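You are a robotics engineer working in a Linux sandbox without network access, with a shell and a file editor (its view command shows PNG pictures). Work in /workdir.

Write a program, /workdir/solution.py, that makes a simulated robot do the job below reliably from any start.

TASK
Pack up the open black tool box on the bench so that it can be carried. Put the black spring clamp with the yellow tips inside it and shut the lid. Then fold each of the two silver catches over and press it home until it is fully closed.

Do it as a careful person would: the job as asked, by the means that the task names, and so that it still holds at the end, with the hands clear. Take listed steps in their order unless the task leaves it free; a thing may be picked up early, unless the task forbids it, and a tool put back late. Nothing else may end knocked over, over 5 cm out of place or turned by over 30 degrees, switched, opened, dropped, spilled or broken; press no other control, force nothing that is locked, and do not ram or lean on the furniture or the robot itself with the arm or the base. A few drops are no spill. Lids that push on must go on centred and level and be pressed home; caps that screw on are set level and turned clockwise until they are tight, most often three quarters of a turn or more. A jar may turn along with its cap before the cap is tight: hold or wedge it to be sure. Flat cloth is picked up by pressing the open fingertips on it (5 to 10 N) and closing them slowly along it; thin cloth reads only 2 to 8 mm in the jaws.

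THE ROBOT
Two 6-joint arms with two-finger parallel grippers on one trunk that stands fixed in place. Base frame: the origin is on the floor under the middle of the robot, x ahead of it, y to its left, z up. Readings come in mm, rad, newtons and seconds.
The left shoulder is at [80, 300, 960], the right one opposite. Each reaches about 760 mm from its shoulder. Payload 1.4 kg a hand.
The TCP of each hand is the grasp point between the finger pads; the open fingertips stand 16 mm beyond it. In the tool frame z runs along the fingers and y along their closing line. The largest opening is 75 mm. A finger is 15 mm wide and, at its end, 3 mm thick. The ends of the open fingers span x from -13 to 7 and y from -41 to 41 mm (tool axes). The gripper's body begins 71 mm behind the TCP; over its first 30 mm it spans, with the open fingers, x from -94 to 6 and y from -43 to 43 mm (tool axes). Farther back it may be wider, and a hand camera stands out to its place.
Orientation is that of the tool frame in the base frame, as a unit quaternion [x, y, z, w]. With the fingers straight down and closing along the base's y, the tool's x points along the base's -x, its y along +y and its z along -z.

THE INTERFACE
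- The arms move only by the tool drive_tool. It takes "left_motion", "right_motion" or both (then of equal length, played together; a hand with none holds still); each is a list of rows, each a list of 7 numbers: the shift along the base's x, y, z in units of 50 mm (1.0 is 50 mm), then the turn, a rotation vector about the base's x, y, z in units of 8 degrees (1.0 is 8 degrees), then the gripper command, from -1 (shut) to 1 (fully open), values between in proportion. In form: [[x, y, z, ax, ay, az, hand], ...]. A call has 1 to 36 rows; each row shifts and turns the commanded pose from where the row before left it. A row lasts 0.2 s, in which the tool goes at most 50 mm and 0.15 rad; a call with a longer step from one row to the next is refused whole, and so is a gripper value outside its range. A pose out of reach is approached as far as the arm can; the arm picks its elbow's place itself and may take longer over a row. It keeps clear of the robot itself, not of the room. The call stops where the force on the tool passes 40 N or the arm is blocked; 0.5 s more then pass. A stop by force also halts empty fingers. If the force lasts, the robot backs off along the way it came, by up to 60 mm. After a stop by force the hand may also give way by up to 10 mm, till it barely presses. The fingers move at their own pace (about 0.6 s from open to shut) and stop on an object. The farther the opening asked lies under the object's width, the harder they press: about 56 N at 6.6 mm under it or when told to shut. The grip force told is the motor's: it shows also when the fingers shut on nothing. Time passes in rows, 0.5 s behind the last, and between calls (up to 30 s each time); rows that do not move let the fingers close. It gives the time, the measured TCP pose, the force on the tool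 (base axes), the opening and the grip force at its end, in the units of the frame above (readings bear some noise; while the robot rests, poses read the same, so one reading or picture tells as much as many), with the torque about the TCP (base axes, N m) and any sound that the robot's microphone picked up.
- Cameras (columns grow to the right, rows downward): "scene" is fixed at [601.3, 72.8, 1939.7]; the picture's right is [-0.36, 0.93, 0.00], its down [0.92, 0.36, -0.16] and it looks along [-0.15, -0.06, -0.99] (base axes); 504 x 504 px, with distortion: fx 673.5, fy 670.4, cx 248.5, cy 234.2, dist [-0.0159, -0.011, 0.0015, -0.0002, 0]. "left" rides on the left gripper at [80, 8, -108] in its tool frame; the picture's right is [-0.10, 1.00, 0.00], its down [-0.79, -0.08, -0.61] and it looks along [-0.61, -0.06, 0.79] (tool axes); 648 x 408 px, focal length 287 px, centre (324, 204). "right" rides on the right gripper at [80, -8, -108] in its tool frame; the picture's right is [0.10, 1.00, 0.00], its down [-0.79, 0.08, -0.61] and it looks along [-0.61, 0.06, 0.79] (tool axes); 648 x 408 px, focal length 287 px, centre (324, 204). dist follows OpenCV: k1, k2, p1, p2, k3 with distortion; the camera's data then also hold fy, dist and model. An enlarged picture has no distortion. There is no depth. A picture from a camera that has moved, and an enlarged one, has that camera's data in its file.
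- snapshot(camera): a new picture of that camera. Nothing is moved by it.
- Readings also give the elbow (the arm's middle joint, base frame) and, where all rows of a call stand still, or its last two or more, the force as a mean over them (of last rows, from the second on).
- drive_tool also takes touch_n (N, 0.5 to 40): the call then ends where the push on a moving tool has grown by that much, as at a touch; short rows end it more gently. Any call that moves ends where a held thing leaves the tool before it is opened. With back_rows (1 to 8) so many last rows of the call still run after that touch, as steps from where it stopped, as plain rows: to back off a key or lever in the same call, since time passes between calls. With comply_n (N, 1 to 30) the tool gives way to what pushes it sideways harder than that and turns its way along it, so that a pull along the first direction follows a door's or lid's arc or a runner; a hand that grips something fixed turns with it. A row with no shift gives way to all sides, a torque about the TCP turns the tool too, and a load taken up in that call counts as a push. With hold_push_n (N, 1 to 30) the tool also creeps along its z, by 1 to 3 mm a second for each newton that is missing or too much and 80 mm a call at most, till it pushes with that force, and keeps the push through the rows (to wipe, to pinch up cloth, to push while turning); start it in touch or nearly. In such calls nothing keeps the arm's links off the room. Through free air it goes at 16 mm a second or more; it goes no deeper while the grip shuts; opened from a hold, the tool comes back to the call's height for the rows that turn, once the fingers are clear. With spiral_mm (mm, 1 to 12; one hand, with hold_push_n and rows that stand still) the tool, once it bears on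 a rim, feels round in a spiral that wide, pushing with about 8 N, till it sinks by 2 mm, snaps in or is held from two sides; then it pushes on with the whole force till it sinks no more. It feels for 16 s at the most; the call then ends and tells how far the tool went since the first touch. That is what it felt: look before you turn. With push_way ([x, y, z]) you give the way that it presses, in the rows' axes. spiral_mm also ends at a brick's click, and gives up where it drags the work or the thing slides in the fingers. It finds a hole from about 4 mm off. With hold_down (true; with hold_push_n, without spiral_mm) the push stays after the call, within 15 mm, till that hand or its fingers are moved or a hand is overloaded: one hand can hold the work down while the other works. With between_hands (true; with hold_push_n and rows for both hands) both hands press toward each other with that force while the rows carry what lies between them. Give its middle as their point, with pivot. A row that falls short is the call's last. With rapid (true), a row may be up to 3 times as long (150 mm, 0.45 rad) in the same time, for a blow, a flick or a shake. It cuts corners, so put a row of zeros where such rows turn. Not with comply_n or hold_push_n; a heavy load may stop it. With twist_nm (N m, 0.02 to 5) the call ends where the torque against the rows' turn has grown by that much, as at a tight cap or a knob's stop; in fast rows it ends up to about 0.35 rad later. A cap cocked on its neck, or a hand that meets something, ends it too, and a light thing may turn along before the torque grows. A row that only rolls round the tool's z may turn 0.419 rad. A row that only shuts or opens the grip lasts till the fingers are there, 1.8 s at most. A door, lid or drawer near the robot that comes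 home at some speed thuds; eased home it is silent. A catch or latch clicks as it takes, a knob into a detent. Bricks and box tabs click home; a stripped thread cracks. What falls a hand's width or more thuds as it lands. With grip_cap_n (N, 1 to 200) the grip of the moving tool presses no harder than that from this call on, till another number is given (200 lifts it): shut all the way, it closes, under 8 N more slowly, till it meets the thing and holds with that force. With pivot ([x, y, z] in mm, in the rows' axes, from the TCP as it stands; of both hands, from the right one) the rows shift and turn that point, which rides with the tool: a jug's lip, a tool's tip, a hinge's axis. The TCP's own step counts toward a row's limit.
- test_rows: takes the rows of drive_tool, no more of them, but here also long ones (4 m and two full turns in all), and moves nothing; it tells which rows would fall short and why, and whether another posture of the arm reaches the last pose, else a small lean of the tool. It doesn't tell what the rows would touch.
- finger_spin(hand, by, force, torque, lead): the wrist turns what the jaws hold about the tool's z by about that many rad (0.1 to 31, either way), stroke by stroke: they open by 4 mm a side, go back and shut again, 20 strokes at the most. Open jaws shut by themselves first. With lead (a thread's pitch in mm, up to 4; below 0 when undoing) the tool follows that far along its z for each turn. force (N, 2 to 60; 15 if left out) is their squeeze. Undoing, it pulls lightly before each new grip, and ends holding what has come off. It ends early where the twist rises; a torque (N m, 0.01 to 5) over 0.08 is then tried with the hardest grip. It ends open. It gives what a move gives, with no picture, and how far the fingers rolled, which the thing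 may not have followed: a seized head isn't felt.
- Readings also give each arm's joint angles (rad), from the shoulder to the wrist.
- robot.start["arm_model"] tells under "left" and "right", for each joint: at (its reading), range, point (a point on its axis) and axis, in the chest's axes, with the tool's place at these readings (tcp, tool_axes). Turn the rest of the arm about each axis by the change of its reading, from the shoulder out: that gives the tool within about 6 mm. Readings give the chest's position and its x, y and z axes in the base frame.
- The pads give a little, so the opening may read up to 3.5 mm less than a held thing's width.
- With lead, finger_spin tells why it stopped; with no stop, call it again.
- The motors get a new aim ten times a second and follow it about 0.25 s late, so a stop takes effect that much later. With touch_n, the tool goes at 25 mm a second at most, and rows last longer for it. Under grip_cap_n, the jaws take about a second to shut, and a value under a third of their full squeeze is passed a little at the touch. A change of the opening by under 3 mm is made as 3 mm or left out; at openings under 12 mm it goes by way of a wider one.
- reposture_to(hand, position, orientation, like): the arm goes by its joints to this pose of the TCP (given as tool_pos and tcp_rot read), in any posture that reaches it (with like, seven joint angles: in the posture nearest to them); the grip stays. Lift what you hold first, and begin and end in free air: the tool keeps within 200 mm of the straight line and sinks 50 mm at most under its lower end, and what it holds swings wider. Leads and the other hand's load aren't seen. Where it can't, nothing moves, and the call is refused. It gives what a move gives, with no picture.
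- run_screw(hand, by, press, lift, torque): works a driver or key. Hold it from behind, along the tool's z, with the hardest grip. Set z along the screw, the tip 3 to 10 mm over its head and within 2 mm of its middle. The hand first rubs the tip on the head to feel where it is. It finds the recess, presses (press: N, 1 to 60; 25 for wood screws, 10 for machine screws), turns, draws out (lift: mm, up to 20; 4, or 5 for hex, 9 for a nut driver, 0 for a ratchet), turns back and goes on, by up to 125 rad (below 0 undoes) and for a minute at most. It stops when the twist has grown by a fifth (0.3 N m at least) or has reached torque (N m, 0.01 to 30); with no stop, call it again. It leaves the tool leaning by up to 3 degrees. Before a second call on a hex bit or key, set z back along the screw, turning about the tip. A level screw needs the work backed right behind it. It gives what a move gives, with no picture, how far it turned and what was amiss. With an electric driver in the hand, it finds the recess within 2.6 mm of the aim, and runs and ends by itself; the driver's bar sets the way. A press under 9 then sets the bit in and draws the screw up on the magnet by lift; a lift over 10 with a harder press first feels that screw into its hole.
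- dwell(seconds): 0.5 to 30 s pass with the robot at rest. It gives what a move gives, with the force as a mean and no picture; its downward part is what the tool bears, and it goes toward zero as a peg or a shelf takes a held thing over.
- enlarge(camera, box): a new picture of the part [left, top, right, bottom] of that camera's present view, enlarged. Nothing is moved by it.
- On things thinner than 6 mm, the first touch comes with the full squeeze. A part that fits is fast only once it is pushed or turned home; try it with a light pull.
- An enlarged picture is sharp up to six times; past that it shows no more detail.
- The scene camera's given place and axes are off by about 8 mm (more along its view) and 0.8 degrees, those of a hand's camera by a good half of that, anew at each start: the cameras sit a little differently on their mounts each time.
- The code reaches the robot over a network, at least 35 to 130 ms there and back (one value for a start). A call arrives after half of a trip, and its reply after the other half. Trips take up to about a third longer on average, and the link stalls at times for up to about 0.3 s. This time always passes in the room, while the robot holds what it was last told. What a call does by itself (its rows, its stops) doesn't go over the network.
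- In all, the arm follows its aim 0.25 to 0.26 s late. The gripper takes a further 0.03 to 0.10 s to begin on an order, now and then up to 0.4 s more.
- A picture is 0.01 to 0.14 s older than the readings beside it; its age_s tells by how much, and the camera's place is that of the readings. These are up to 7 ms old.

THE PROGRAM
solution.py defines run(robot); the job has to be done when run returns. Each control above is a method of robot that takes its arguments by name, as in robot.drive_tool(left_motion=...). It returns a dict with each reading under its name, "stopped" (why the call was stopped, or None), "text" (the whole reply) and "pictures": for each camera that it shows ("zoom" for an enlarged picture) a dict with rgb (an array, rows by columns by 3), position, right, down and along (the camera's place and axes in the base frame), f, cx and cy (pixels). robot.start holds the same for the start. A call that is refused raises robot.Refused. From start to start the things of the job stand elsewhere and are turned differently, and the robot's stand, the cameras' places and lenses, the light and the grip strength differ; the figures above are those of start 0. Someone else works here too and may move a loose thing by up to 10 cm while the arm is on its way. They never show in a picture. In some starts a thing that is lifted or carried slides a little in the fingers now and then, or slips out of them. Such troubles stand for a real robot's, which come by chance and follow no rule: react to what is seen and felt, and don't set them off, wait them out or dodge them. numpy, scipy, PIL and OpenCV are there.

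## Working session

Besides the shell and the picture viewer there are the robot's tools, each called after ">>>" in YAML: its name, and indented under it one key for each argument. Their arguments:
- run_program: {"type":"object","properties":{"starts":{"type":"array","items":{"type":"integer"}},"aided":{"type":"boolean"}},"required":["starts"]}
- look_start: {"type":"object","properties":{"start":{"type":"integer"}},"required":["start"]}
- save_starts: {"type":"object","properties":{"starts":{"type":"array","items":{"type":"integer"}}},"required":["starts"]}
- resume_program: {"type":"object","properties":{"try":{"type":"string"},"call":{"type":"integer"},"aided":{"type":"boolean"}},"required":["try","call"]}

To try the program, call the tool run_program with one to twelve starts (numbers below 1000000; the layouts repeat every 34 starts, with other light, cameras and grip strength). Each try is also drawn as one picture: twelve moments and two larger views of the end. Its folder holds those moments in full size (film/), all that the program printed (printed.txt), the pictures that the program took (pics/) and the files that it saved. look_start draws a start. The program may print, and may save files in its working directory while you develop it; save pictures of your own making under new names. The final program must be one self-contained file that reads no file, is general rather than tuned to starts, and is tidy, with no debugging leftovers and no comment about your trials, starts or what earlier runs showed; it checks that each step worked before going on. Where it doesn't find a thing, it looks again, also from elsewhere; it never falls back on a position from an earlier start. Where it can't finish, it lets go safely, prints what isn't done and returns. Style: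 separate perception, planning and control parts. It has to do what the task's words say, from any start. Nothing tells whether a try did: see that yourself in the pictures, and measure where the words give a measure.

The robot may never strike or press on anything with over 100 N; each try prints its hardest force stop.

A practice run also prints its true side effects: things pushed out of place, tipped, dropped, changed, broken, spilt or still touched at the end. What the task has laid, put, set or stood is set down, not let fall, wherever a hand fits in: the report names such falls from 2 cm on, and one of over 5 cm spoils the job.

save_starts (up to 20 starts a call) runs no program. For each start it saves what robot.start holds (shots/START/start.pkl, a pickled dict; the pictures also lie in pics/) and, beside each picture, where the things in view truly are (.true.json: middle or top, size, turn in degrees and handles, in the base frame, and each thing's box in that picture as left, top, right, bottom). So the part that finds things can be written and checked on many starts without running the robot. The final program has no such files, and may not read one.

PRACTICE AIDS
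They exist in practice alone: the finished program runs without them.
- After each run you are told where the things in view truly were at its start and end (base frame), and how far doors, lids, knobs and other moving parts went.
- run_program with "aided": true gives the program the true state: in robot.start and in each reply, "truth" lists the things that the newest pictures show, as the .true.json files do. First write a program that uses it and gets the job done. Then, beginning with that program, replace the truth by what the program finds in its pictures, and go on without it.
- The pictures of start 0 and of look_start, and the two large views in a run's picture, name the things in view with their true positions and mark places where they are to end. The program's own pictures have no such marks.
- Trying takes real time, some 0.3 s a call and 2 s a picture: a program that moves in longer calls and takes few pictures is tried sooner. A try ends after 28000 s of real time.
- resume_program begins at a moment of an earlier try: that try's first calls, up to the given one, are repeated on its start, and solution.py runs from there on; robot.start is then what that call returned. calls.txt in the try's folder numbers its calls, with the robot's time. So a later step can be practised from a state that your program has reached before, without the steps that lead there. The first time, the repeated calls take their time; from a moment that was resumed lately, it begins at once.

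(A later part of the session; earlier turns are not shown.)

```bash
cd /workdir; ls; ls runs | tail -40; cd dev && python3 sm.py 026
```

```text
build.sh
dev
pics
runs
shots
solution.py
src
src_bak_0300
start0
tab.py
010_start9
011_start0
012_start0
013_start1
013_start14
013_start21
013_start7
014_start14
015_start14
016_start14
016_start21
016_start31
016_start7
017_start14
018_start14
019_start14
020_start14
021_start14
022_start14
023_start14
024_start14
024_start21
024_start31
024_start7
025_start10
025_start11
025_start12
025_start2
025_start3
025_start4
025_start6
025_start8
026_start13
026_start15
026_start16
026_start17
026_start18
026_start19
026_start20
026_start22
start13 T g[8 0] L LID85.0 !the right hand's camera does not find the box") BACK lid p5 K c0 K c1 box+5-2 K end | fb.84 wb.57 fc.90 sc.50 hp.61 
start15 T g[23 -0] L !the clamp keeps sliding in the fingers') BACK L lid p5 K c0 K c1 Kb end | fb.84 wb.58 fc.86 sc.59 hp.59 
start16 T g[30 -23] g[-41 -33] g[23 0] g[-41 -33] no:sight_clamp !the clamp is no longer where it was') BACK T g[-40 -33] L lid p5 K c0 K c1 box+5+2 K end | fb.83 wb.68 fc.82 sc.35 hp.49 
start17 T g[-49 35] no:sight_clamp !the clamp is no longer where it was') BACK T g[-29 26] L slide[2, 2, -1, -3, 8, -1] lid p5 K c0 K c1 box+3-1 K end | fb.83 wb.68 fc.75 sc.66 hp.62 
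start18 T g[-72 41] L slide[-10, 1, -4, 3, 8, -1]  20 ['stopped in row 4 (left hand): the held thing left the tool; the commanded  !a move was cut short (stopped in row 4 (left hand):  BACK T g[8 0] L lid p5 K c0 K c1 box+3+0 Kb end | fb.83 wb.69 fc.87 sc.58 hp.47 
start19 T g[24 0] g[-17 22] g[25 -0] no:sight_clamp !the clamp is no longer where it was') BACK T g[25 0] no:sight_clamp !the clamp is no longer where it was') BACK T g[25 0] no:sight_clamp !the clamp is no longer where it was') BACK T g[25 -0] no:sight_clamp !the clamp is no longer where it was') BACK T g[25 -0] no:sight_clamp !the clamp is no longer where it was') BACK T g[25 0] L lid p5 K c0 K c1 box+5-1 K end | fb.84 wb.71 fc.77 sc.40 hp.78 
start20 T g[-55 -34] L slide[-4, -8, 4, 2, -1, 5] lid p5 K c0 K c1 K end | fb.75 wb.73 fc.83 sc.56 hp.58 
start22 T g[12 1] L lid p5 K c0 K c1 box+3+1 K end | fb.84 wb.55 fc.80 sc.54 hp.55 
```

```bash
cd /workdir && wc -l src/*.py && cat src/p7_task.py
```

```text
  106 src/p0_geometry.py
   50 src/p1_shapes.py
  262 src/p2_vision.py
  111 src/p3_finding.py
  110 src/p3b_eyes.py
  272 src/p4_planning.py
  281 src/p5_moves.py
  153 src/p6_control.py
  285 src/p7_task.py
 1630 total


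# =================================================================================== task

# Where each hand looks at the box from: the point looked at, the distance and the way, in the box frame.
LOOKOUTS = {"left": (((0, 100, 80), 450, (0.3, -1, -0.6)), ((0, 100, 80), 430, (0.7, -0.7, -0.9))),
            "right": (((-60, -80, 130), 430, (1, 0.3, -0.7)), ((-60, -60, 130), 430, (0.7, 0.7, -0.8)))}
SEARCH_PLACES = ((-110, 190, 0), (110, 190, 0), (0, 0, 0), (-260, 60, 0), (260, 60, 0))
LID_ANGLES = (0.0, 4.0, 8.0, 15.0, 25.0, 35.0, 45.0, 55.0, 70.0, 85.0, LID_OPEN)
LID_TIPPED, LID_CAUGHT = 54.0, 48.0  # the lid is pushed to the first angle and sinks onto the fingers at the second
CATCH_SPOT, BRACE_SPOT = (CATCH_HINGE[0] + 15, 143.0), (LID_HINGE[1], 150.0)
STAND_OFF = 12.0
TRIES = 3


class Packer:
    """The steps of the job. Each tells whether it is known to be done, and is repeated until it is."""

    def __init__(self, robot):
        self.left, self.right = Arm(robot.start, "left"), Arm(robot.start, "right")
        self.room = Room((self.left, self.right))
        self.eyes, self.rig = Eyes(robot, self.room), Rig(robot, self.room)
        self.grasp, self.lid_is_home = None, False

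    def persist(self, step, rounds):
        """Repeats a step until it is done; gives None then, or else what stood in the way."""
        trouble = "it did not take"
        for _ in range(rounds):
            try:
                if step():
                    return None
            except Mishap as mishap:
                trouble = str(mishap)
                with suppress(Mishap):
                    self.draw_back()
        return trouble

    def draw_back(self):
        """Draws the hands back from what they are at work on."""
        if self.left.opening < 5:
            self.left.load = NO_BALLS
        for arm in self.room.arms if self.room.box else ():
            if self.room.clearance(arm, arm.angles) < TRAVEL_CLEARANCE:
                self.rig.follow(arm, plan_retreat(self.room, arm), 12, touching=True)

    def go_to_lookout(self, arm, number=0):
        target, distance, way = LOOKOUTS[arm.side][number]
        self.rig.travel(arm, plan_look(self.room, arm, self.room.box.at(target), distance, self.room.box.R @ way))

    def take_bearings(self, arm, lids=()):
        """Brings a hand to where it sees the whole box, and sets it right by what it sees."""
        for number in range(len(LOOKOUTS[arm.side])):
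            self.go_to_lookout(arm, number)
            self.eyes.watch_box(lids)
            if self.eyes.sight_box(arm, 15, lids):
                return
        raise Mishap(f"the {arm.side} hand's camera does not find the box")

    def survey(self):
        """Lifts the hands off the bench and finds the box."""
        found = self.eyes.find_box()
        for arm in self.room.arms:
            self.rig.follow(arm, plan_lift(arm), 25)
        return found

    # ------------------------------------------------------------------------------ the clamp

    def stow_clamp(self):
        if not len(self.left.load):
            self.find_clamp()
            if self.room.is_in_box(self.room.clamp.p):
                self.room.clamp = None
                return True
            self.take_clamp()
        self.lay_clamp()
        return False

    def find_clamp(self):
        """Looks for the clamp from above, then with the hand's camera from one place after another."""
        arm, room = self.left, self.room
        self.take_bearings(arm)
        if self.eyes.find_clamp() or self.eyes.find_clamp(arm):
            return
        for place in SEARCH_PLACES:
            with suppress(Mishap):
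                self.rig.travel(arm, plan_look(room, arm, room.box.at(place), 340, -Z))
                if self.eyes.find_clamp(arm):
                    return
        raise Mishap("the clamp is not to be seen")

    def look_at_clamp(self):
        """Lets the grasp follow the clamp as the hand sees it now; tells by how much, or None if it is not seen."""
        before = self.room.clamp
        if not self.eyes.sight_clamp(self.left):
            return None
        self.grasp.move(self.room.clamp @ before.inverse())
        return before.distance_to(self.room.clamp, 80)

    def reach_for_clamp(self):
        """Brings the open fingers down around the clamp, and begins anew whenever it is seen to lie otherwise."""
        arm, rig = self.left, self.rig
        for _ in range(2 * TRIES):
            self.grasp = plan_grasp(self.room, arm)
            rig.set_grip(arm, self.grasp.opening)
            rig.travel(arm, self.grasp.way_in(arm)[0])
            if self.home_in():
                return
            if arm.pose.p[2] < BENCH_HEIGHT + 65:
                rig.follow(arm, [raised(arm, arm.pose @ Pose(-20 * Z), 30)], 12)
        raise Mishap("the fingers do not get around the clamp")

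    def home_in(self):
        """Sinks toward the clamp from one look to the next; tells whether the fingers have got around it."""
        arm, rig, grasp = self.left, self.rig, self.grasp
        for look in range(2 * TRIES):
            shift = self.look_at_clamp()
            if shift is None:
                raise Mishap("the clamp is no longer where it was")
            if shift > 22 or shift > 10 and not grasp.is_open_to(self.room, arm):
                break
            way_in = grasp.way_in(arm)
            if look == 0 or shift > 10:
                rig.follow(arm, way_in[1:3], 12)
                continue
            rig.follow(arm, way_in[3:], 8, touching=True)
            if self.look_at_clamp() is None or grasp.is_reached(arm.pose):
                return True
            rig.follow(arm, way_in[3:1:-1], 10)
        return False

    def take_clamp(self):
        """Grips the clamp, the fingertips skimming the bench as they close, and lifts it a little."""
        self.reach_for_clamp()
        arm, rig, grasp = self.left, self.rig, self.grasp
        way_in = grasp.way_in(arm)
        rig.follow(arm, straight(arm, grasp.snug.shifted(-4 * Z)), 5, touching=True)
        rig.set_grip(arm, grasp.width + 8)
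        rig.set_grip(arm, 0)
        if not grasp.width - 9 < arm.opening < grasp.width + 7:
            rig.set_grip(arm, grasp.opening)
            rig.follow(arm, way_in[::-1], 12)
            raise Mishap("the fingers did not close on the clamp as planned")
        self.room.clamp, arm.load = None, place_balls(grasp.held, clamp_balls())
        rig.follow(arm, plan_lifting(self.room, arm, arm.pose, grasp.held, grasp.width).way_out, 10)

    def check_hold(self):
        """Sees how the clamp sits in the hand; tells by how much it has slid."""
        arm, grasp, before = self.left, self.grasp, self.grasp.held
        if arm.opening < 5:
            raise Mishap("the clamp slipped out of the fingers")
        grasp.held = self.eyes.held_pose(arm, before) or before
        arm.load = place_balls(grasp.held, clamp_balls())
        return before.distance_to(grasp.held, 80)

    def lay_clamp(self):
        """Carries the clamp over the box and lays it on the floor, or puts it back if it is held too badly."""
        self.check_hold()
        for _ in range(TRIES):
            laying = plan_laying(self.room, self.left, self.grasp.held, self.grasp.width)
            if laying is None:
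                return self.put_clamp_back()
            self.rig.travel(self.left, laying.way_in[0])
            if self.check_hold() < 8 and self.eyes.watch_box() == 0:
                return self.set_clamp_down(laying.pose, laying.way_in)
        raise Mishap("the clamp keeps sliding in the fingers")

    def put_clamp_back(self):
        arm, pose = self.left, self.grasp.snug
        balls = place_balls(pose, arm.load)
        pose = pose.shifted(max(0, BENCH_HEIGHT + CLAMP_LEVEL - balls[:, 2].min()) * Z)
        way_in = np.array([raised(arm, pose @ Pose(-back * Z), 0) for back in (45, 30, 15)])
        self.rig.travel(arm, way_in[0])
        self.set_clamp_down(pose, way_in)

    def set_clamp_down(self, pose, way_in):
        arm, rig = self.left, self.rig
        rig.follow(arm, way_in[1:], 15)
        rig.lower(arm, pose)
        rig.set_grip(arm, min(arm.opening + 22, FULL_OPENING))
        arm.load = NO_BALLS
        rig.follow(arm, way_in[::-1], 15)

    # ------------------------------------------------------------------ the lid and the catches

    def shut_lid(self):
        self.take_bearings(self.left, LID_ANGLES)
        if self.room.lid == 0 and self.lid_is_home:
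            return True
        clicks = self.rig.clicks
        self.take_bearings(self.right)
        if self.room.lid > LID_TIPPED + 10:
            self.lower_lid()
            self.lid_is_home = self.rig.clicks > clicks
        else:
            self.push_lid(0.0, HARDEST_PUSH)
            self.press({self.right: -Z})
            self.lid_is_home = True
        self.go_to_lookout(self.right)
        return False

    def lower_lid(self):
        """The right hand tips the lid over onto the left fingers, which let it down on the box."""
        arm, rig = self.left, self.rig
        down, out = map(arm.angles_for, plan_lid_rest(self.room, arm, LID_CAUGHT))
        rig.set_grip(arm, 0)
        rig.travel(arm, down[0])
        self.push_lid(LID_TIPPED, 5)
        self.room.lid = LID_CAUGHT
        rig.follow(arm, down[1:], 18, touching=True)
        rig.follow(arm, out, 8, touching=True)
        self.room.lid = 0.0

    def push_lid(self, angle, force):
        arm, rig = self.right, self.rig
        postures = arm.angles_for(plan_lid_push(self.room, arm, angle, force))
        rig.set_grip(arm, 0)
        rig.travel(arm, postures[0])
        rig.follow(arm, postures[1:], 14, touching=True)
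        self.room.lid = angle

    def stand_off(self, arm, spot, way, axes):
        pose = hand_at(spot - STAND_OFF * way, axes)
        self.rig.follow(arm, straight(arm, pose), 10)
        self.rig.settle(arm, arm.angles_for(pose))

    def press(self, ways):
        """Presses from where the fingertips stand, and backs away."""
        ends = {arm: arm.pose.shifted(-2.5 * STAND_OFF * way) for arm, way in ways.items()}
        self.rig.press(ways)
        for arm, end in ends.items():
            self.rig.follow(arm, straight(arm, end), 15)

    def back_box(self, spot, way):
        """Brings the right fingertips to stand off a spot of the box's back."""
        arm, start = self.right, spot - 3.5 * STAND_OFF * way
        axes = plan_touch(arm, [(start, self.room), (spot, self.room)], way)
        self.rig.set_grip(arm, 0)
        self.rig.travel(arm, arm.angles_for(hand_at(start, axes)))
        self.stand_off(arm, spot, way, axes)

    def close_catch(self, index):
        """Folds a catch over with the left hand and presses it home, while the right hand backs the box."""
        arm, rig, room = self.left, self.rig, self.room
        self.take_bearings(arm)
        place, inward, clicks = CATCH_PLACES[index], -room.box.R[:, 1], rig.clicks
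        spot, path = room.box.at((place, *CATCH_SPOT)), fold_path(room, index)
        folding = room.without(f"catch {index}")
        axes = plan_touch(arm, [(tip, room) for tip in path[:3]] + [(tip, folding) for tip in (*path[3::2], spot)], inward)
        rig.set_grip(arm, 0)
        rig.travel(arm, arm.angles_for(hand_at(path[0], axes)))
        self.eyes.sight_box(arm, 5)
        rig.follow(arm, arm.angles_for(hand_at(path[:3], axes)), 10)
        rig.follow(arm, arm.angles_for(hand_at(path[3:], axes)), 10, touching=True)
        self.stand_off(arm, spot, inward, axes)
        if rig.clicks == clicks:
            self.back_box(room.box.at((place, *BRACE_SPOT)), -inward)
            self.press({arm: inward, self.right: -inward})
        if rig.clicks > clicks:
            room.catches[index] = 0.0
        return rig.clicks > clicks

    def stand_clear(self):
        """Sets down what is still held, and takes both hands away from the box."""
        if len(self.left.load):
            self.put_clamp_back()
        for arm in self.room.arms if self.room.box else ():
            self.go_to_lookout(arm)
        return True


def run(robot):
    packer = Packer(robot)
    steps = [("finding the tool box", packer.survey, TRIES),
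             ("putting the clamp in the box", packer.stow_clamp, 3 * TRIES),
             ("shutting the lid", packer.shut_lid, 2 * TRIES),
             ("closing the near catch", partial(packer.close_catch, 0), TRIES),
             ("closing the far catch", partial(packer.close_catch, 1), TRIES)]
    for number, (_, step, rounds) in enumerate(steps):
        trouble = packer.persist(step, rounds)
        if trouble:
            print(f"Not done: {', '.join(name for name, _, _ in steps[number:])} ({trouble}).")
            break
    trouble = packer.persist(packer.stand_clear, TRIES)
    if trouble:
        print(f"Not done: taking the hands away ({trouble}).")
```

```bash
cd /workdir && cat src/p0_geometry.py src/p1_shapes.py src/p2_vision.py
```

```text
"""Packs the tool box: clamp in, lid shut, both catches folded over and pressed home.

Lengths are in mm. The box frame has its origin on the bench under the middle of the box,
x along the box, y toward the catches and z up. The clamp frame has its origin on the bench
under the clamp's rivet and x toward the jaws.
"""
from collections import namedtuple
from contextlib import suppress
from copy import copy
from functools import partial

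import cv2
import numpy as np
from scipy.spatial.transform import Rotation

# =============================================================================== geometry

X, Y, Z = np.eye(3)


def unit(v):
    v = np.asarray(v, float)
    return v / np.maximum(np.linalg.norm(v, axis=-1, keepdims=True), 1e-12)


def dot(a, b):
    return (a * b).sum(-1)


def turn(vector):
    """The rotation matrix of a rotation vector (rad)."""
    return Rotation.from_rotvec(vector).as_matrix()


def turn_vector(matrix):
    return Rotation.from_matrix(matrix).as_rotvec()


def grid(*axes):
    """All combinations of the given values, one in each row."""
    return np.stack([a.ravel() for a in np.meshgrid(*axes, indexing="ij")], -1).astype(float)


def resample(corners, spacing):
    """Evenly spaced points along a polyline, and its direction at each."""
    corners = np.asarray(corners, float)
    ends = np.r_[0, np.cumsum(np.linalg.norm(np.diff(corners[:, :3], axis=0), axis=1))]
    count = max(1, round(ends[-1] / spacing))
    at = (np.arange(count) + 0.5) * ends[-1] / count
    points = np.stack([np.interp(at, ends, column) for column in corners.T], -1)
    return points, unit(np.diff(corners[:, :3], axis=0))[np.searchsorted(ends, at) - 1]


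class Pose:
    """A position and an orientation, or an array of them."""

    def __init__(self, position=(0, 0, 0), axes=np.eye(3)):
        self.p = np.asarray(position, float)
        self.R = np.asarray(axes, float)

    @staticmethod
    def flat(x, y, z, yaw):
        return Pose((x, y, z), turn(yaw * Z))

    @property
    def yaw(self):
        return np.arctan2(self.R[..., 1, 0], self.R[..., 0, 0])

    def at(self, point):
        """One local point, in outer coordinates."""
        return self.p + (self.R @ np.asarray(point, float)[..., None])[..., 0]

    def place(self, points):
        """A list of local points, in outer coordinates."""
        return self.p[..., None, :] + np.asarray(points, float) @ np.swapaxes(self.R, -1, -2)

    def local(self, points):
        """Outer points, in local coordinates."""
        return (points - self.p) @ self.R

    def __matmul__(self, inner):
        return Pose(self.at(inner.p), self.R @ inner.R)

    def __getitem__(self, index):
        return Pose(self.p[index], np.broadcast_to(self.R, self.p.shape + (3,))[index])

    def inverse(self):
        back = np.swapaxes(self.R, -1, -2)
        return Pose(-(back @ self.p[..., None])[..., 0], back)

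    def shifted(self, shift):
        return Pose(self.p + shift, self.R)

    def nudged(self, change):
        """Shifted by change[:3] and turned on the spot by change[3:], both in outer axes."""
        return Pose(self.p + change[..., :3], turn(change[..., 3:]) @ self.R)

    def change_to(self, other):
        return np.r_[other.p - self.p, turn_vector(other.R @ self.R.T)]

    def distance_to(self, other, radius):
        """How far at most the points within a radius go on the way to another pose."""
        change = self.change_to(other)
        return np.linalg.norm(change[:3]) + radius * np.linalg.norm(change[3:])


# ================================================================================= shapes

BENCH_HEIGHT = 860.0
BOX_HALF_LENGTH, BOX_HALF_WIDTH, BOX_HEIGHT, BOX_FLOOR = 196.0, 100.5, 121.5, 6.0
BOX_TAPER, BOX_WALL = 5.7, 4.0
LID_HINGE, LID_OPEN = (0.0, -106.0, 124.0), 105.0
LID_HALF_LENGTH, LID_DEPTH, LID_HEIGHT = 199.0, 207.0, 54.0
LID_HANDLE = (-85.0, 90.0, 50.0), (85.0, 120.0, 82.0)
CATCH_PLACES, CATCH_HINGE, CATCH_OPEN = (-112.0, 112.0), (107.0, 91.0), 100.0
CATCH_HALF_WIDTH, CATCH_LENGTH, CATCH_FACE = 16.6, 62.0, 7.0
FULL_OPENING = 75.0
FINGERTIP = np.array([0.0, 0.0, 16.0])

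# A finger's sections: tool z, lowest tool x and thickness. Its other edge runs straight along FINGER_EDGE.
FINGER = np.array([(16, -5, 2.1), (8, -12.2, 3.6), (0, -18.7, 5.1), (-11, -25.5, 7), (-28, -36.6, 14.1),
                   (-42, -60, 20), (-52, -96, 21), (-66, -96, 21)])
FINGER_EDGE = 6.4

# Middle lines of one half of the clamp: x, y, z and radius.
CLAMP_ARM = np.array([(-70, 35, 12, 6), (-40, 28.5, 12, 7), (-15, 22, 12, 7), (5, 20, 12, 6.5), (33, 19.5, 12, 6.5),
                      (50, 14, 12, 6.5)])
CLAMP_SLEEVE = np.array([(-83, 40.3, 12, 7), (-38, 36.1, 12, 7)])
CLAMP_JAWS = np.array([(49, 0, 12, 8.5), (68, 0, 12, 8.5)])
CLAMP_LEVEL = 12.0
MIRROR = np.array([1, -1, 1, 1])


def lid_pose(box, angle):
    """The lid's frame: origin on the hinge, y toward its front edge, z out of its top."""
    return box @ Pose(LID_HINGE, turn(np.radians(angle) * X))


def catch_pose(box, place, angle):
    """A catch's frame: origin on its hinge, z along the plate, y out of the face that is pressed."""
    return box @ Pose((place, *CATCH_HINGE), turn(-np.radians(angle) * X))


def finger_points(opening):
    """Points on the outer faces of both fingers, in the tool frame."""
    return np.array([(x, side * (opening / 2 + thickness), z)
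                     for side in (-1, 1) for z, low, thickness in FINGER
                     for x in np.linspace(low, FINGER_EDGE, int((FINGER_EDGE - low) / 18) + 2)])


def clamp_balls():
    """The clamp as balls (x, y, z, radius) in its own frame."""
    lines = (CLAMP_ARM, CLAMP_ARM * MIRROR, CLAMP_SLEEVE, CLAMP_SLEEVE * MIRROR, CLAMP_JAWS)
    return np.vstack([resample(line, 9)[0] for line in lines] + [(0, y, CLAMP_LEVEL, 10) for y in (-6, 6)])


# ============================================================================= perception

SHADE, YELLOW, BLUE = 0, 1, 2


class View:
    """A picture with its camera. Its maps are low on dark things, low on yellow things and high on white things."""

    def __init__(self, picture, pose=None):
        axes = np.column_stack([picture["right"], picture["down"], picture["along"]])
        self.pose = pose or Pose(picture["position"], Rotation.from_matrix(axes).as_matrix())
        self.focus = np.array([picture["f"], picture.get("fy", picture["f"])])
        self.centre = np.array([picture["cx"], picture["cy"]]) - 0.5
        self.distortion = picture.get("dist")
        rgb = cv2.GaussianBlur(np.asarray(picture["rgb"], np.float32), (0, 0), 0.8)
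        red, green, blue = cv2.split(rgb)
        yellow = (np.minimum(red, green) - blue - 0.7 * np.abs(red - green)) / (np.maximum(red, green) + 60)
        self.maps = np.dstack([1.4 * np.log(rgb.mean(2) + 50), -4 * yellow, np.log(blue + 30)])
        self.usable = np.ones(red.shape, np.uint8)

    def project(self, points, pose=None):
        """Pixel places of points; those behind the camera land far outside the picture."""
        seen = (pose or self.pose).local(points)
        flat = seen[..., :2] / np.maximum(seen[..., 2:], 1.0)
        if self.distortion is not None:
            k1, k2, p1, p2, k3 = self.distortion
            x, y = np.moveaxis(np.clip(flat, -1, 1), -1, 0)
            r = x * x + y * y
            bend = k1 * r + k2 * r ** 2 + k3 * r ** 3
            flat = flat + np.stack([x * bend + 2 * p1 * x * y + p2 * (r + 2 * x * x),
                                    y * bend + 2 * p2 * x * y + p1 * (r + 2 * y * y)], -1)
        return np.clip(self.centre + self.focus * flat, -2e4, 2e4)

    def hide(self, points):
        """Leaves the part of the picture that these points enclose out of all fits."""
        ahead = points[self.pose.local(points)[:, 2] > 10]
        if len(ahead) > 2:
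            outline = cv2.convexHull(self.project(ahead).astype(np.int32))
            cv2.fillConvexPoly(self.usable, outline, 0)
            cv2.polylines(self.usable, [outline], True, 0, 14)

    def hide_balls(self, balls, margin):
        for ball, pixel, seen in zip(balls, self.project(balls[:, :3]), self.pose.local(balls[:, :3])):
            if seen[2] > ball[3] + margin:
                radius = self.focus[0] * (ball[3] + margin) * np.linalg.norm(seen) / seen[2] ** 2
                cv2.circle(self.usable, (int(pixel[0]), int(pixel[1])), int(min(radius, 2000)), 0, -1)

    def shows(self, pixels):
        height, width = self.usable.shape
        u, v = np.moveaxis(np.round(pixels).astype(int), -1, 0)
        inside = (u > 2) & (v > 2) & (u < width - 3) & (v < height - 3)
        return inside & (self.usable[v.clip(0, height - 1), u.clip(0, width - 1)] > 0)


def sample(image, pixels):
    """Values of an image at a two-dimensional array of pixel places."""
    return cv2.remap(image, pixels.astype(np.float32), None, cv2.INTER_LINEAR, borderMode=cv2.BORDER_REPLICATE)


class Edges:
    """Points on edges of a thing. Toward `outward` the edge's map rises; if not `signed`, it may also fall."""

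    def __init__(self, points, tangents, outward, channel=SHADE, signed=True):
        self.points, self.tangents = points, tangents
        self.outward = np.broadcast_to(outward, points.shape)
        self.channel = np.broadcast_to(channel, len(points))
        self.signed = np.broadcast_to(signed, len(points))

    def columns(self):
        return self.points, self.tangents, self.outward, self.channel, self.signed

    def __getitem__(self, index):
        return Edges(*(column[index] for column in self.columns()))

    @staticmethod
    def join(parts):
        return Edges(*map(np.concatenate, zip(*(part.columns() for part in parts))))

    def placed(self, pose):
        return Edges(pose.place(self.points), self.tangents @ pose.R.T, self.outward @ pose.R.T,
                     self.channel, self.signed)

    def normals(self, view, camera):
        """Unit vectors across the edges in the picture, pointing outward."""
        pixels = view.project(self.points, camera)
        across = unit(view.project(self.points + self.tangents, camera) - pixels)[:, ::-1] * [1, -1]
        side = dot(across, view.project(self.points + self.outward, camera) - pixels)
        return across * np.where(side < 0, -1, 1)[:, None]


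class Fit:
    """How a model lies on a picture: its parameters, and what share of how many edge points is found."""

    def __init__(self, x, support=0.0, count=0):
        self.x, self.support, self.count = x, support, count


def edge_offsets(view, edges, pixels, normals, reach):
    """For each edge point, how far across it the best matching edge lies, and how strong that is (0 to 1)."""
    steps = np.arange(-reach - 2, reach + 3.0)
    places = pixels[:, None] + steps[:, None] * normals[:, None]
    profiles = sample(view.maps, places)[np.arange(len(pixels)), :, edges.channel]
    slope = (profiles[:, 2:] - profiles[:, :-2]) / 2
    slope = np.where(edges.signed[:, None], slope, np.maximum(slope, -0.7 * slope))
    before, here, after = slope[:, :-2], slope[:, 1:-1], slope[:, 2:]
    strength = np.clip(here / 0.12, 0, None) * (here >= before) * (here > after) * view.shows(places[:, 2:-2])
    best = np.argmax(np.sqrt(strength) * np.exp(-(steps[2:-2] / (reach + 1)) ** 2), axis=1)
    pick = np.arange(len(pixels)), best
    between = 0.5 * (before - after)[pick] / np.minimum((before - 2 * here + after)[pick], -1e-6)
    return steps[2:-2][best] + between.clip(-1, 1), np.minimum(strength[pick], 1)


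def refine(view, edges_for, camera_for, spread, x, reaches):
    """Moves the parameters x until the model's edges lie on the picture's; `spread` is their prior."""
    fit = Fit(x)
    for reach in reaches:
        camera = camera_for(x)
        edges = edges_for(camera)
        edges = edges[view.shows(view.project(edges.points, camera))]
        if len(edges.points) < 12:
            return Fit(x)
        pixels, normals = view.project(edges.points, camera), edges.normals(view, camera)
        offsets, strength = edge_offsets(view, edges, pixels, normals, reach)
        slopes = np.stack([dot(view.project(edges.points, camera_for(x + step)) - pixels, normals)
                           for step in np.diag(spread / 100)], -1) * 100
        step = np.zeros(len(x))
        for width in (reach, reach / 2, reach / 4):
            weights = 0.25 * strength / (1 + ((offsets - slopes @ step) / max(width, 0.8)) ** 2) ** 2
            information = slopes.T @ (slopes * weights[:, None]) + np.eye(len(x))
            step = np.linalg.solve(information, slopes.T @ (weights * offsets) - x / spread)
        x = x + step * spread
        support = np.mean(np.minimum(2 * strength, 1) * np.exp(-((offsets - slopes @ step) / 2) ** 2))
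        fit = Fit(x, support, len(offsets))
    return fit


def fit_model(view, edges_for, camera_for, spread, guesses=None, tries=5):
    """Lays a model on a picture. camera_for(x) gives the camera in the model's frame for parameters x."""
    spread = np.asarray(spread, float)
    if guesses is None:
        guesses = np.random.default_rng(0).normal(size=(3000, len(spread))) * spread
    camera = camera_for(0 * spread)
    edges = edges_for(camera)
    edges = edges[view.shows(view.project(edges.points, camera))]
    starts = [0 * spread]
    if len(edges.points) >= 12:
        edges = edges[::max(1, len(edges.points) // 120)]
        blurred = cv2.GaussianBlur(view.maps, (0, 0), 4.0)
        across = 5 * edges.normals(view, camera)
        cameras = camera_for(guesses)
        pixels = view.project(edges.points, Pose(cameras.p[:, None], cameras.R))
        rise = sample(blurred, pixels + across) - sample(blurred, pixels - across)
        rise = rise[:, np.arange(len(across)), edges.channel] * view.shows(pixels)
        rise = np.where(edges.signed, rise, np.maximum(rise, -0.5 * rise))
        starts += list(guesses[np.argsort(-np.tanh(rise / 0.5).mean(1))[:tries]])
    fits = [refine(view, edges_for, camera_for, spread, x, (12, 8, 5, 3, 3)) for x in starts]
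    return max(fits, key=lambda fit: fit.support * fit.count - np.sum((fit.x / spread) ** 2))


def finger_edges(opening):
    """The outline of both fingers as the hand camera sees it, in the tool frame."""
    parts = []
    for side in (-1, 1):
        inner = side * opening / 2
        back = [(FINGER_EDGE, inner + side * thickness, z) for z, _, thickness in FINGER[:6]]
        slant = [(FINGER_EDGE, inner, FINGERTIP[2])] + [(low, inner, z) for z, low, _ in FINGER[:5]]
        tip = [slant[0], back[0]]
        for line, outward, spacing in ((tip, Z, 0.7), (slant, -side * Y, 2.5), (back, side * Y, 2.0)):
            parts.append(Edges(*resample(line, spacing), outward))
    return Edges.join(parts)


def rounded_ring(half_x, low_y, high_y, radius, z):
    """Points round a level rectangle with round corners."""
    corners = ((half_x - radius, high_y - radius), (radius - half_x, high_y - radius),
               (radius - half_x, low_y + radius), (half_x - radius, low_y + radius))
    ring = [(x + radius * np.cos(a), y + radius * np.sin(a), z)
            for quarter, (x, y) in enumerate(corners) for a in np.pi / 2 * (quarter + np.linspace(0, 1, 4))]
    return np.vstack([ring, resample(ring + ring[:1], 25)[0]])


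def plate_edges(x, half_width, y, low, high, sides=(0, 1, 2, 3), signed=True):
    """The rim of a bright upright plate that faces along y; its sides count from the lower one."""
    corners = np.array([(x - half_width, y, low), (x + half_width, y, low), (x + half_width, y, high),
                        (x - half_width, y, high), (x - half_width, y, low)])
    lines = (resample(corners[side:side + 2], 4) for side in sides)
    return Edges.join([Edges(points, tangents, np.cross(tangents, Y), SHADE, signed) for points, tangents in lines])


def rounded_block(centre, half_sizes, radius, yaw=0.0):
    """Points on the round corners of a level block."""
    ways = unit(grid([0, 1, 2], [0, 1, 2], [0, 1, 2])[1:])
    corners = grid([-1, 1], [-1, 1], [-1, 1])[:, None] * (np.subtract(half_sizes, radius) + radius * ways)
    return Pose.flat(*centre, yaw).place(corners.reshape(-1, 3))


def outline_edges(view, solids, camera, spacing, channel):
    """The common outline of convex solids, each given by points on it."""
    outlines = []
    for solid in solids:
        solid = solid[camera.local(solid)[:, 2] > 15]
        if len(solid) > 2:
            pixels = view.project(solid, camera).astype(np.float32)
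            order = cv2.convexHull(pixels, returnPoints=False)[:, 0]
            outlines.append((solid[np.r_[order, order[0]]], pixels[order]))
    parts = []
    for corners, own in outlines:
        points, tangents = resample(corners, spacing)
        outward = unit(np.cross(tangents, points - camera.p))
        outward *= np.sign(dot(outward, points - corners.mean(0)))[:, None]
        free = [all(polygon is own or cv2.pointPolygonTest(polygon, tuple(pixel), False) < 0 for _, polygon in outlines)
                for pixel in view.project(points + 8 * outward, camera)]
        parts.append(Edges(points, tangents, outward, channel)[np.array(free)])
    return parts


def box_solids(lid):
    """Points on the box's body and on its lid, in the box frame."""
    body = [rounded_ring(BOX_HALF_LENGTH - inset, inset - BOX_HALF_WIDTH, BOX_HALF_WIDTH - inset, 5, z)
            for inset, z in ((BOX_TAPER, 0), (0, BOX_HEIGHT))]
    cover = [rounded_ring(LID_HALF_LENGTH - inset, 2 + inset, LID_DEPTH - inset, 11, z)
             for inset, z in ((0, 3), (3.2, LID_HEIGHT - 5.4), (8.6, LID_HEIGHT))]
    return np.vstack(body), lid_pose(Pose(), lid).place(np.vstack(cover))


def box_edges(view, lid, catches):
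    """A function that gives the edges which the box shows to a camera, in the box frame."""
    solids, cover = box_solids(lid), lid_pose(Pose(), lid)

    def edges_for(camera):
        parts = outline_edges(view, solids, camera, 8, SHADE)
        for part in parts:
            part.signed = cover.local(part.points)[:, 2] < (LID_HEIGHT / 2 if lid < 45 else np.inf)
        for place, angle in zip(CATCH_PLACES, catches):
            if cover.local(camera.p)[1] > LID_DEPTH + 30 and angle > 45:
                low, sides = (-12.5, (0, 1, 2, 3)) if lid > 6 else (2, (1, 2, 3))
                parts.append(plate_edges(place, 19.7, LID_DEPTH + 4.3, low, 22.4, sides).placed(cover))
            if camera.p[1] > BOX_HALF_WIDTH + 80 and angle > 45:
                parts.append(plate_edges(place, 23, CATCH_HINGE[0], 96, 125, (1, 2, 3) if lid > 6 else (1, 3)))
            if camera.p[1] > BOX_HALF_WIDTH:
                plate = plate_edges(0, CATCH_HALF_WIDTH, CATCH_FACE, 6, CATCH_LENGTH - 4, (1, 3), signed=False)
                parts.append(plate.placed(catch_pose(Pose(), place, angle)))
        return Edges.join(parts)

    return edges_for


def clamp_edges(view):
    """A function that gives the outlines of the clamp's yellow parts and of its rivet, in the clamp frame."""
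    sleeve = rounded_block((-60.7, 38.6, CLAMP_LEVEL), (24.9, 6.4, 9.9), 5.5, np.radians(-6.5))
    solids = sleeve, sleeve * [1, -1, 1], rounded_block((58.1, 0, CLAMP_LEVEL), (10.2, 7.5, 11.5), 2.5)
    spokes = np.array([(np.cos(a), np.sin(a), 0) for a in np.radians(np.arange(0, 360, 30))])
    rivet = Edges(6.2 * spokes + (0.8, 0, 22.5), np.cross(Z, spokes), -spokes)
    arms = np.vstack([resample(line, 4)[0] for line in (CLAMP_ARM, CLAMP_ARM * MIRROR)])

    def edges_for(camera):
        edges = Edges.join([rivet, *outline_edges(view, solids, camera, 3, YELLOW)])
        rays, centres = edges.points - camera.p, arms[:, :3] - camera.p
        nearest = np.minimum(rays @ centres.T / dot(rays, rays)[:, None], 1)[..., None] * rays[:, None]
        return edges[(np.linalg.norm(nearest - centres, axis=-1) > arms[:, 3]).all(1)]

    return edges_for
```

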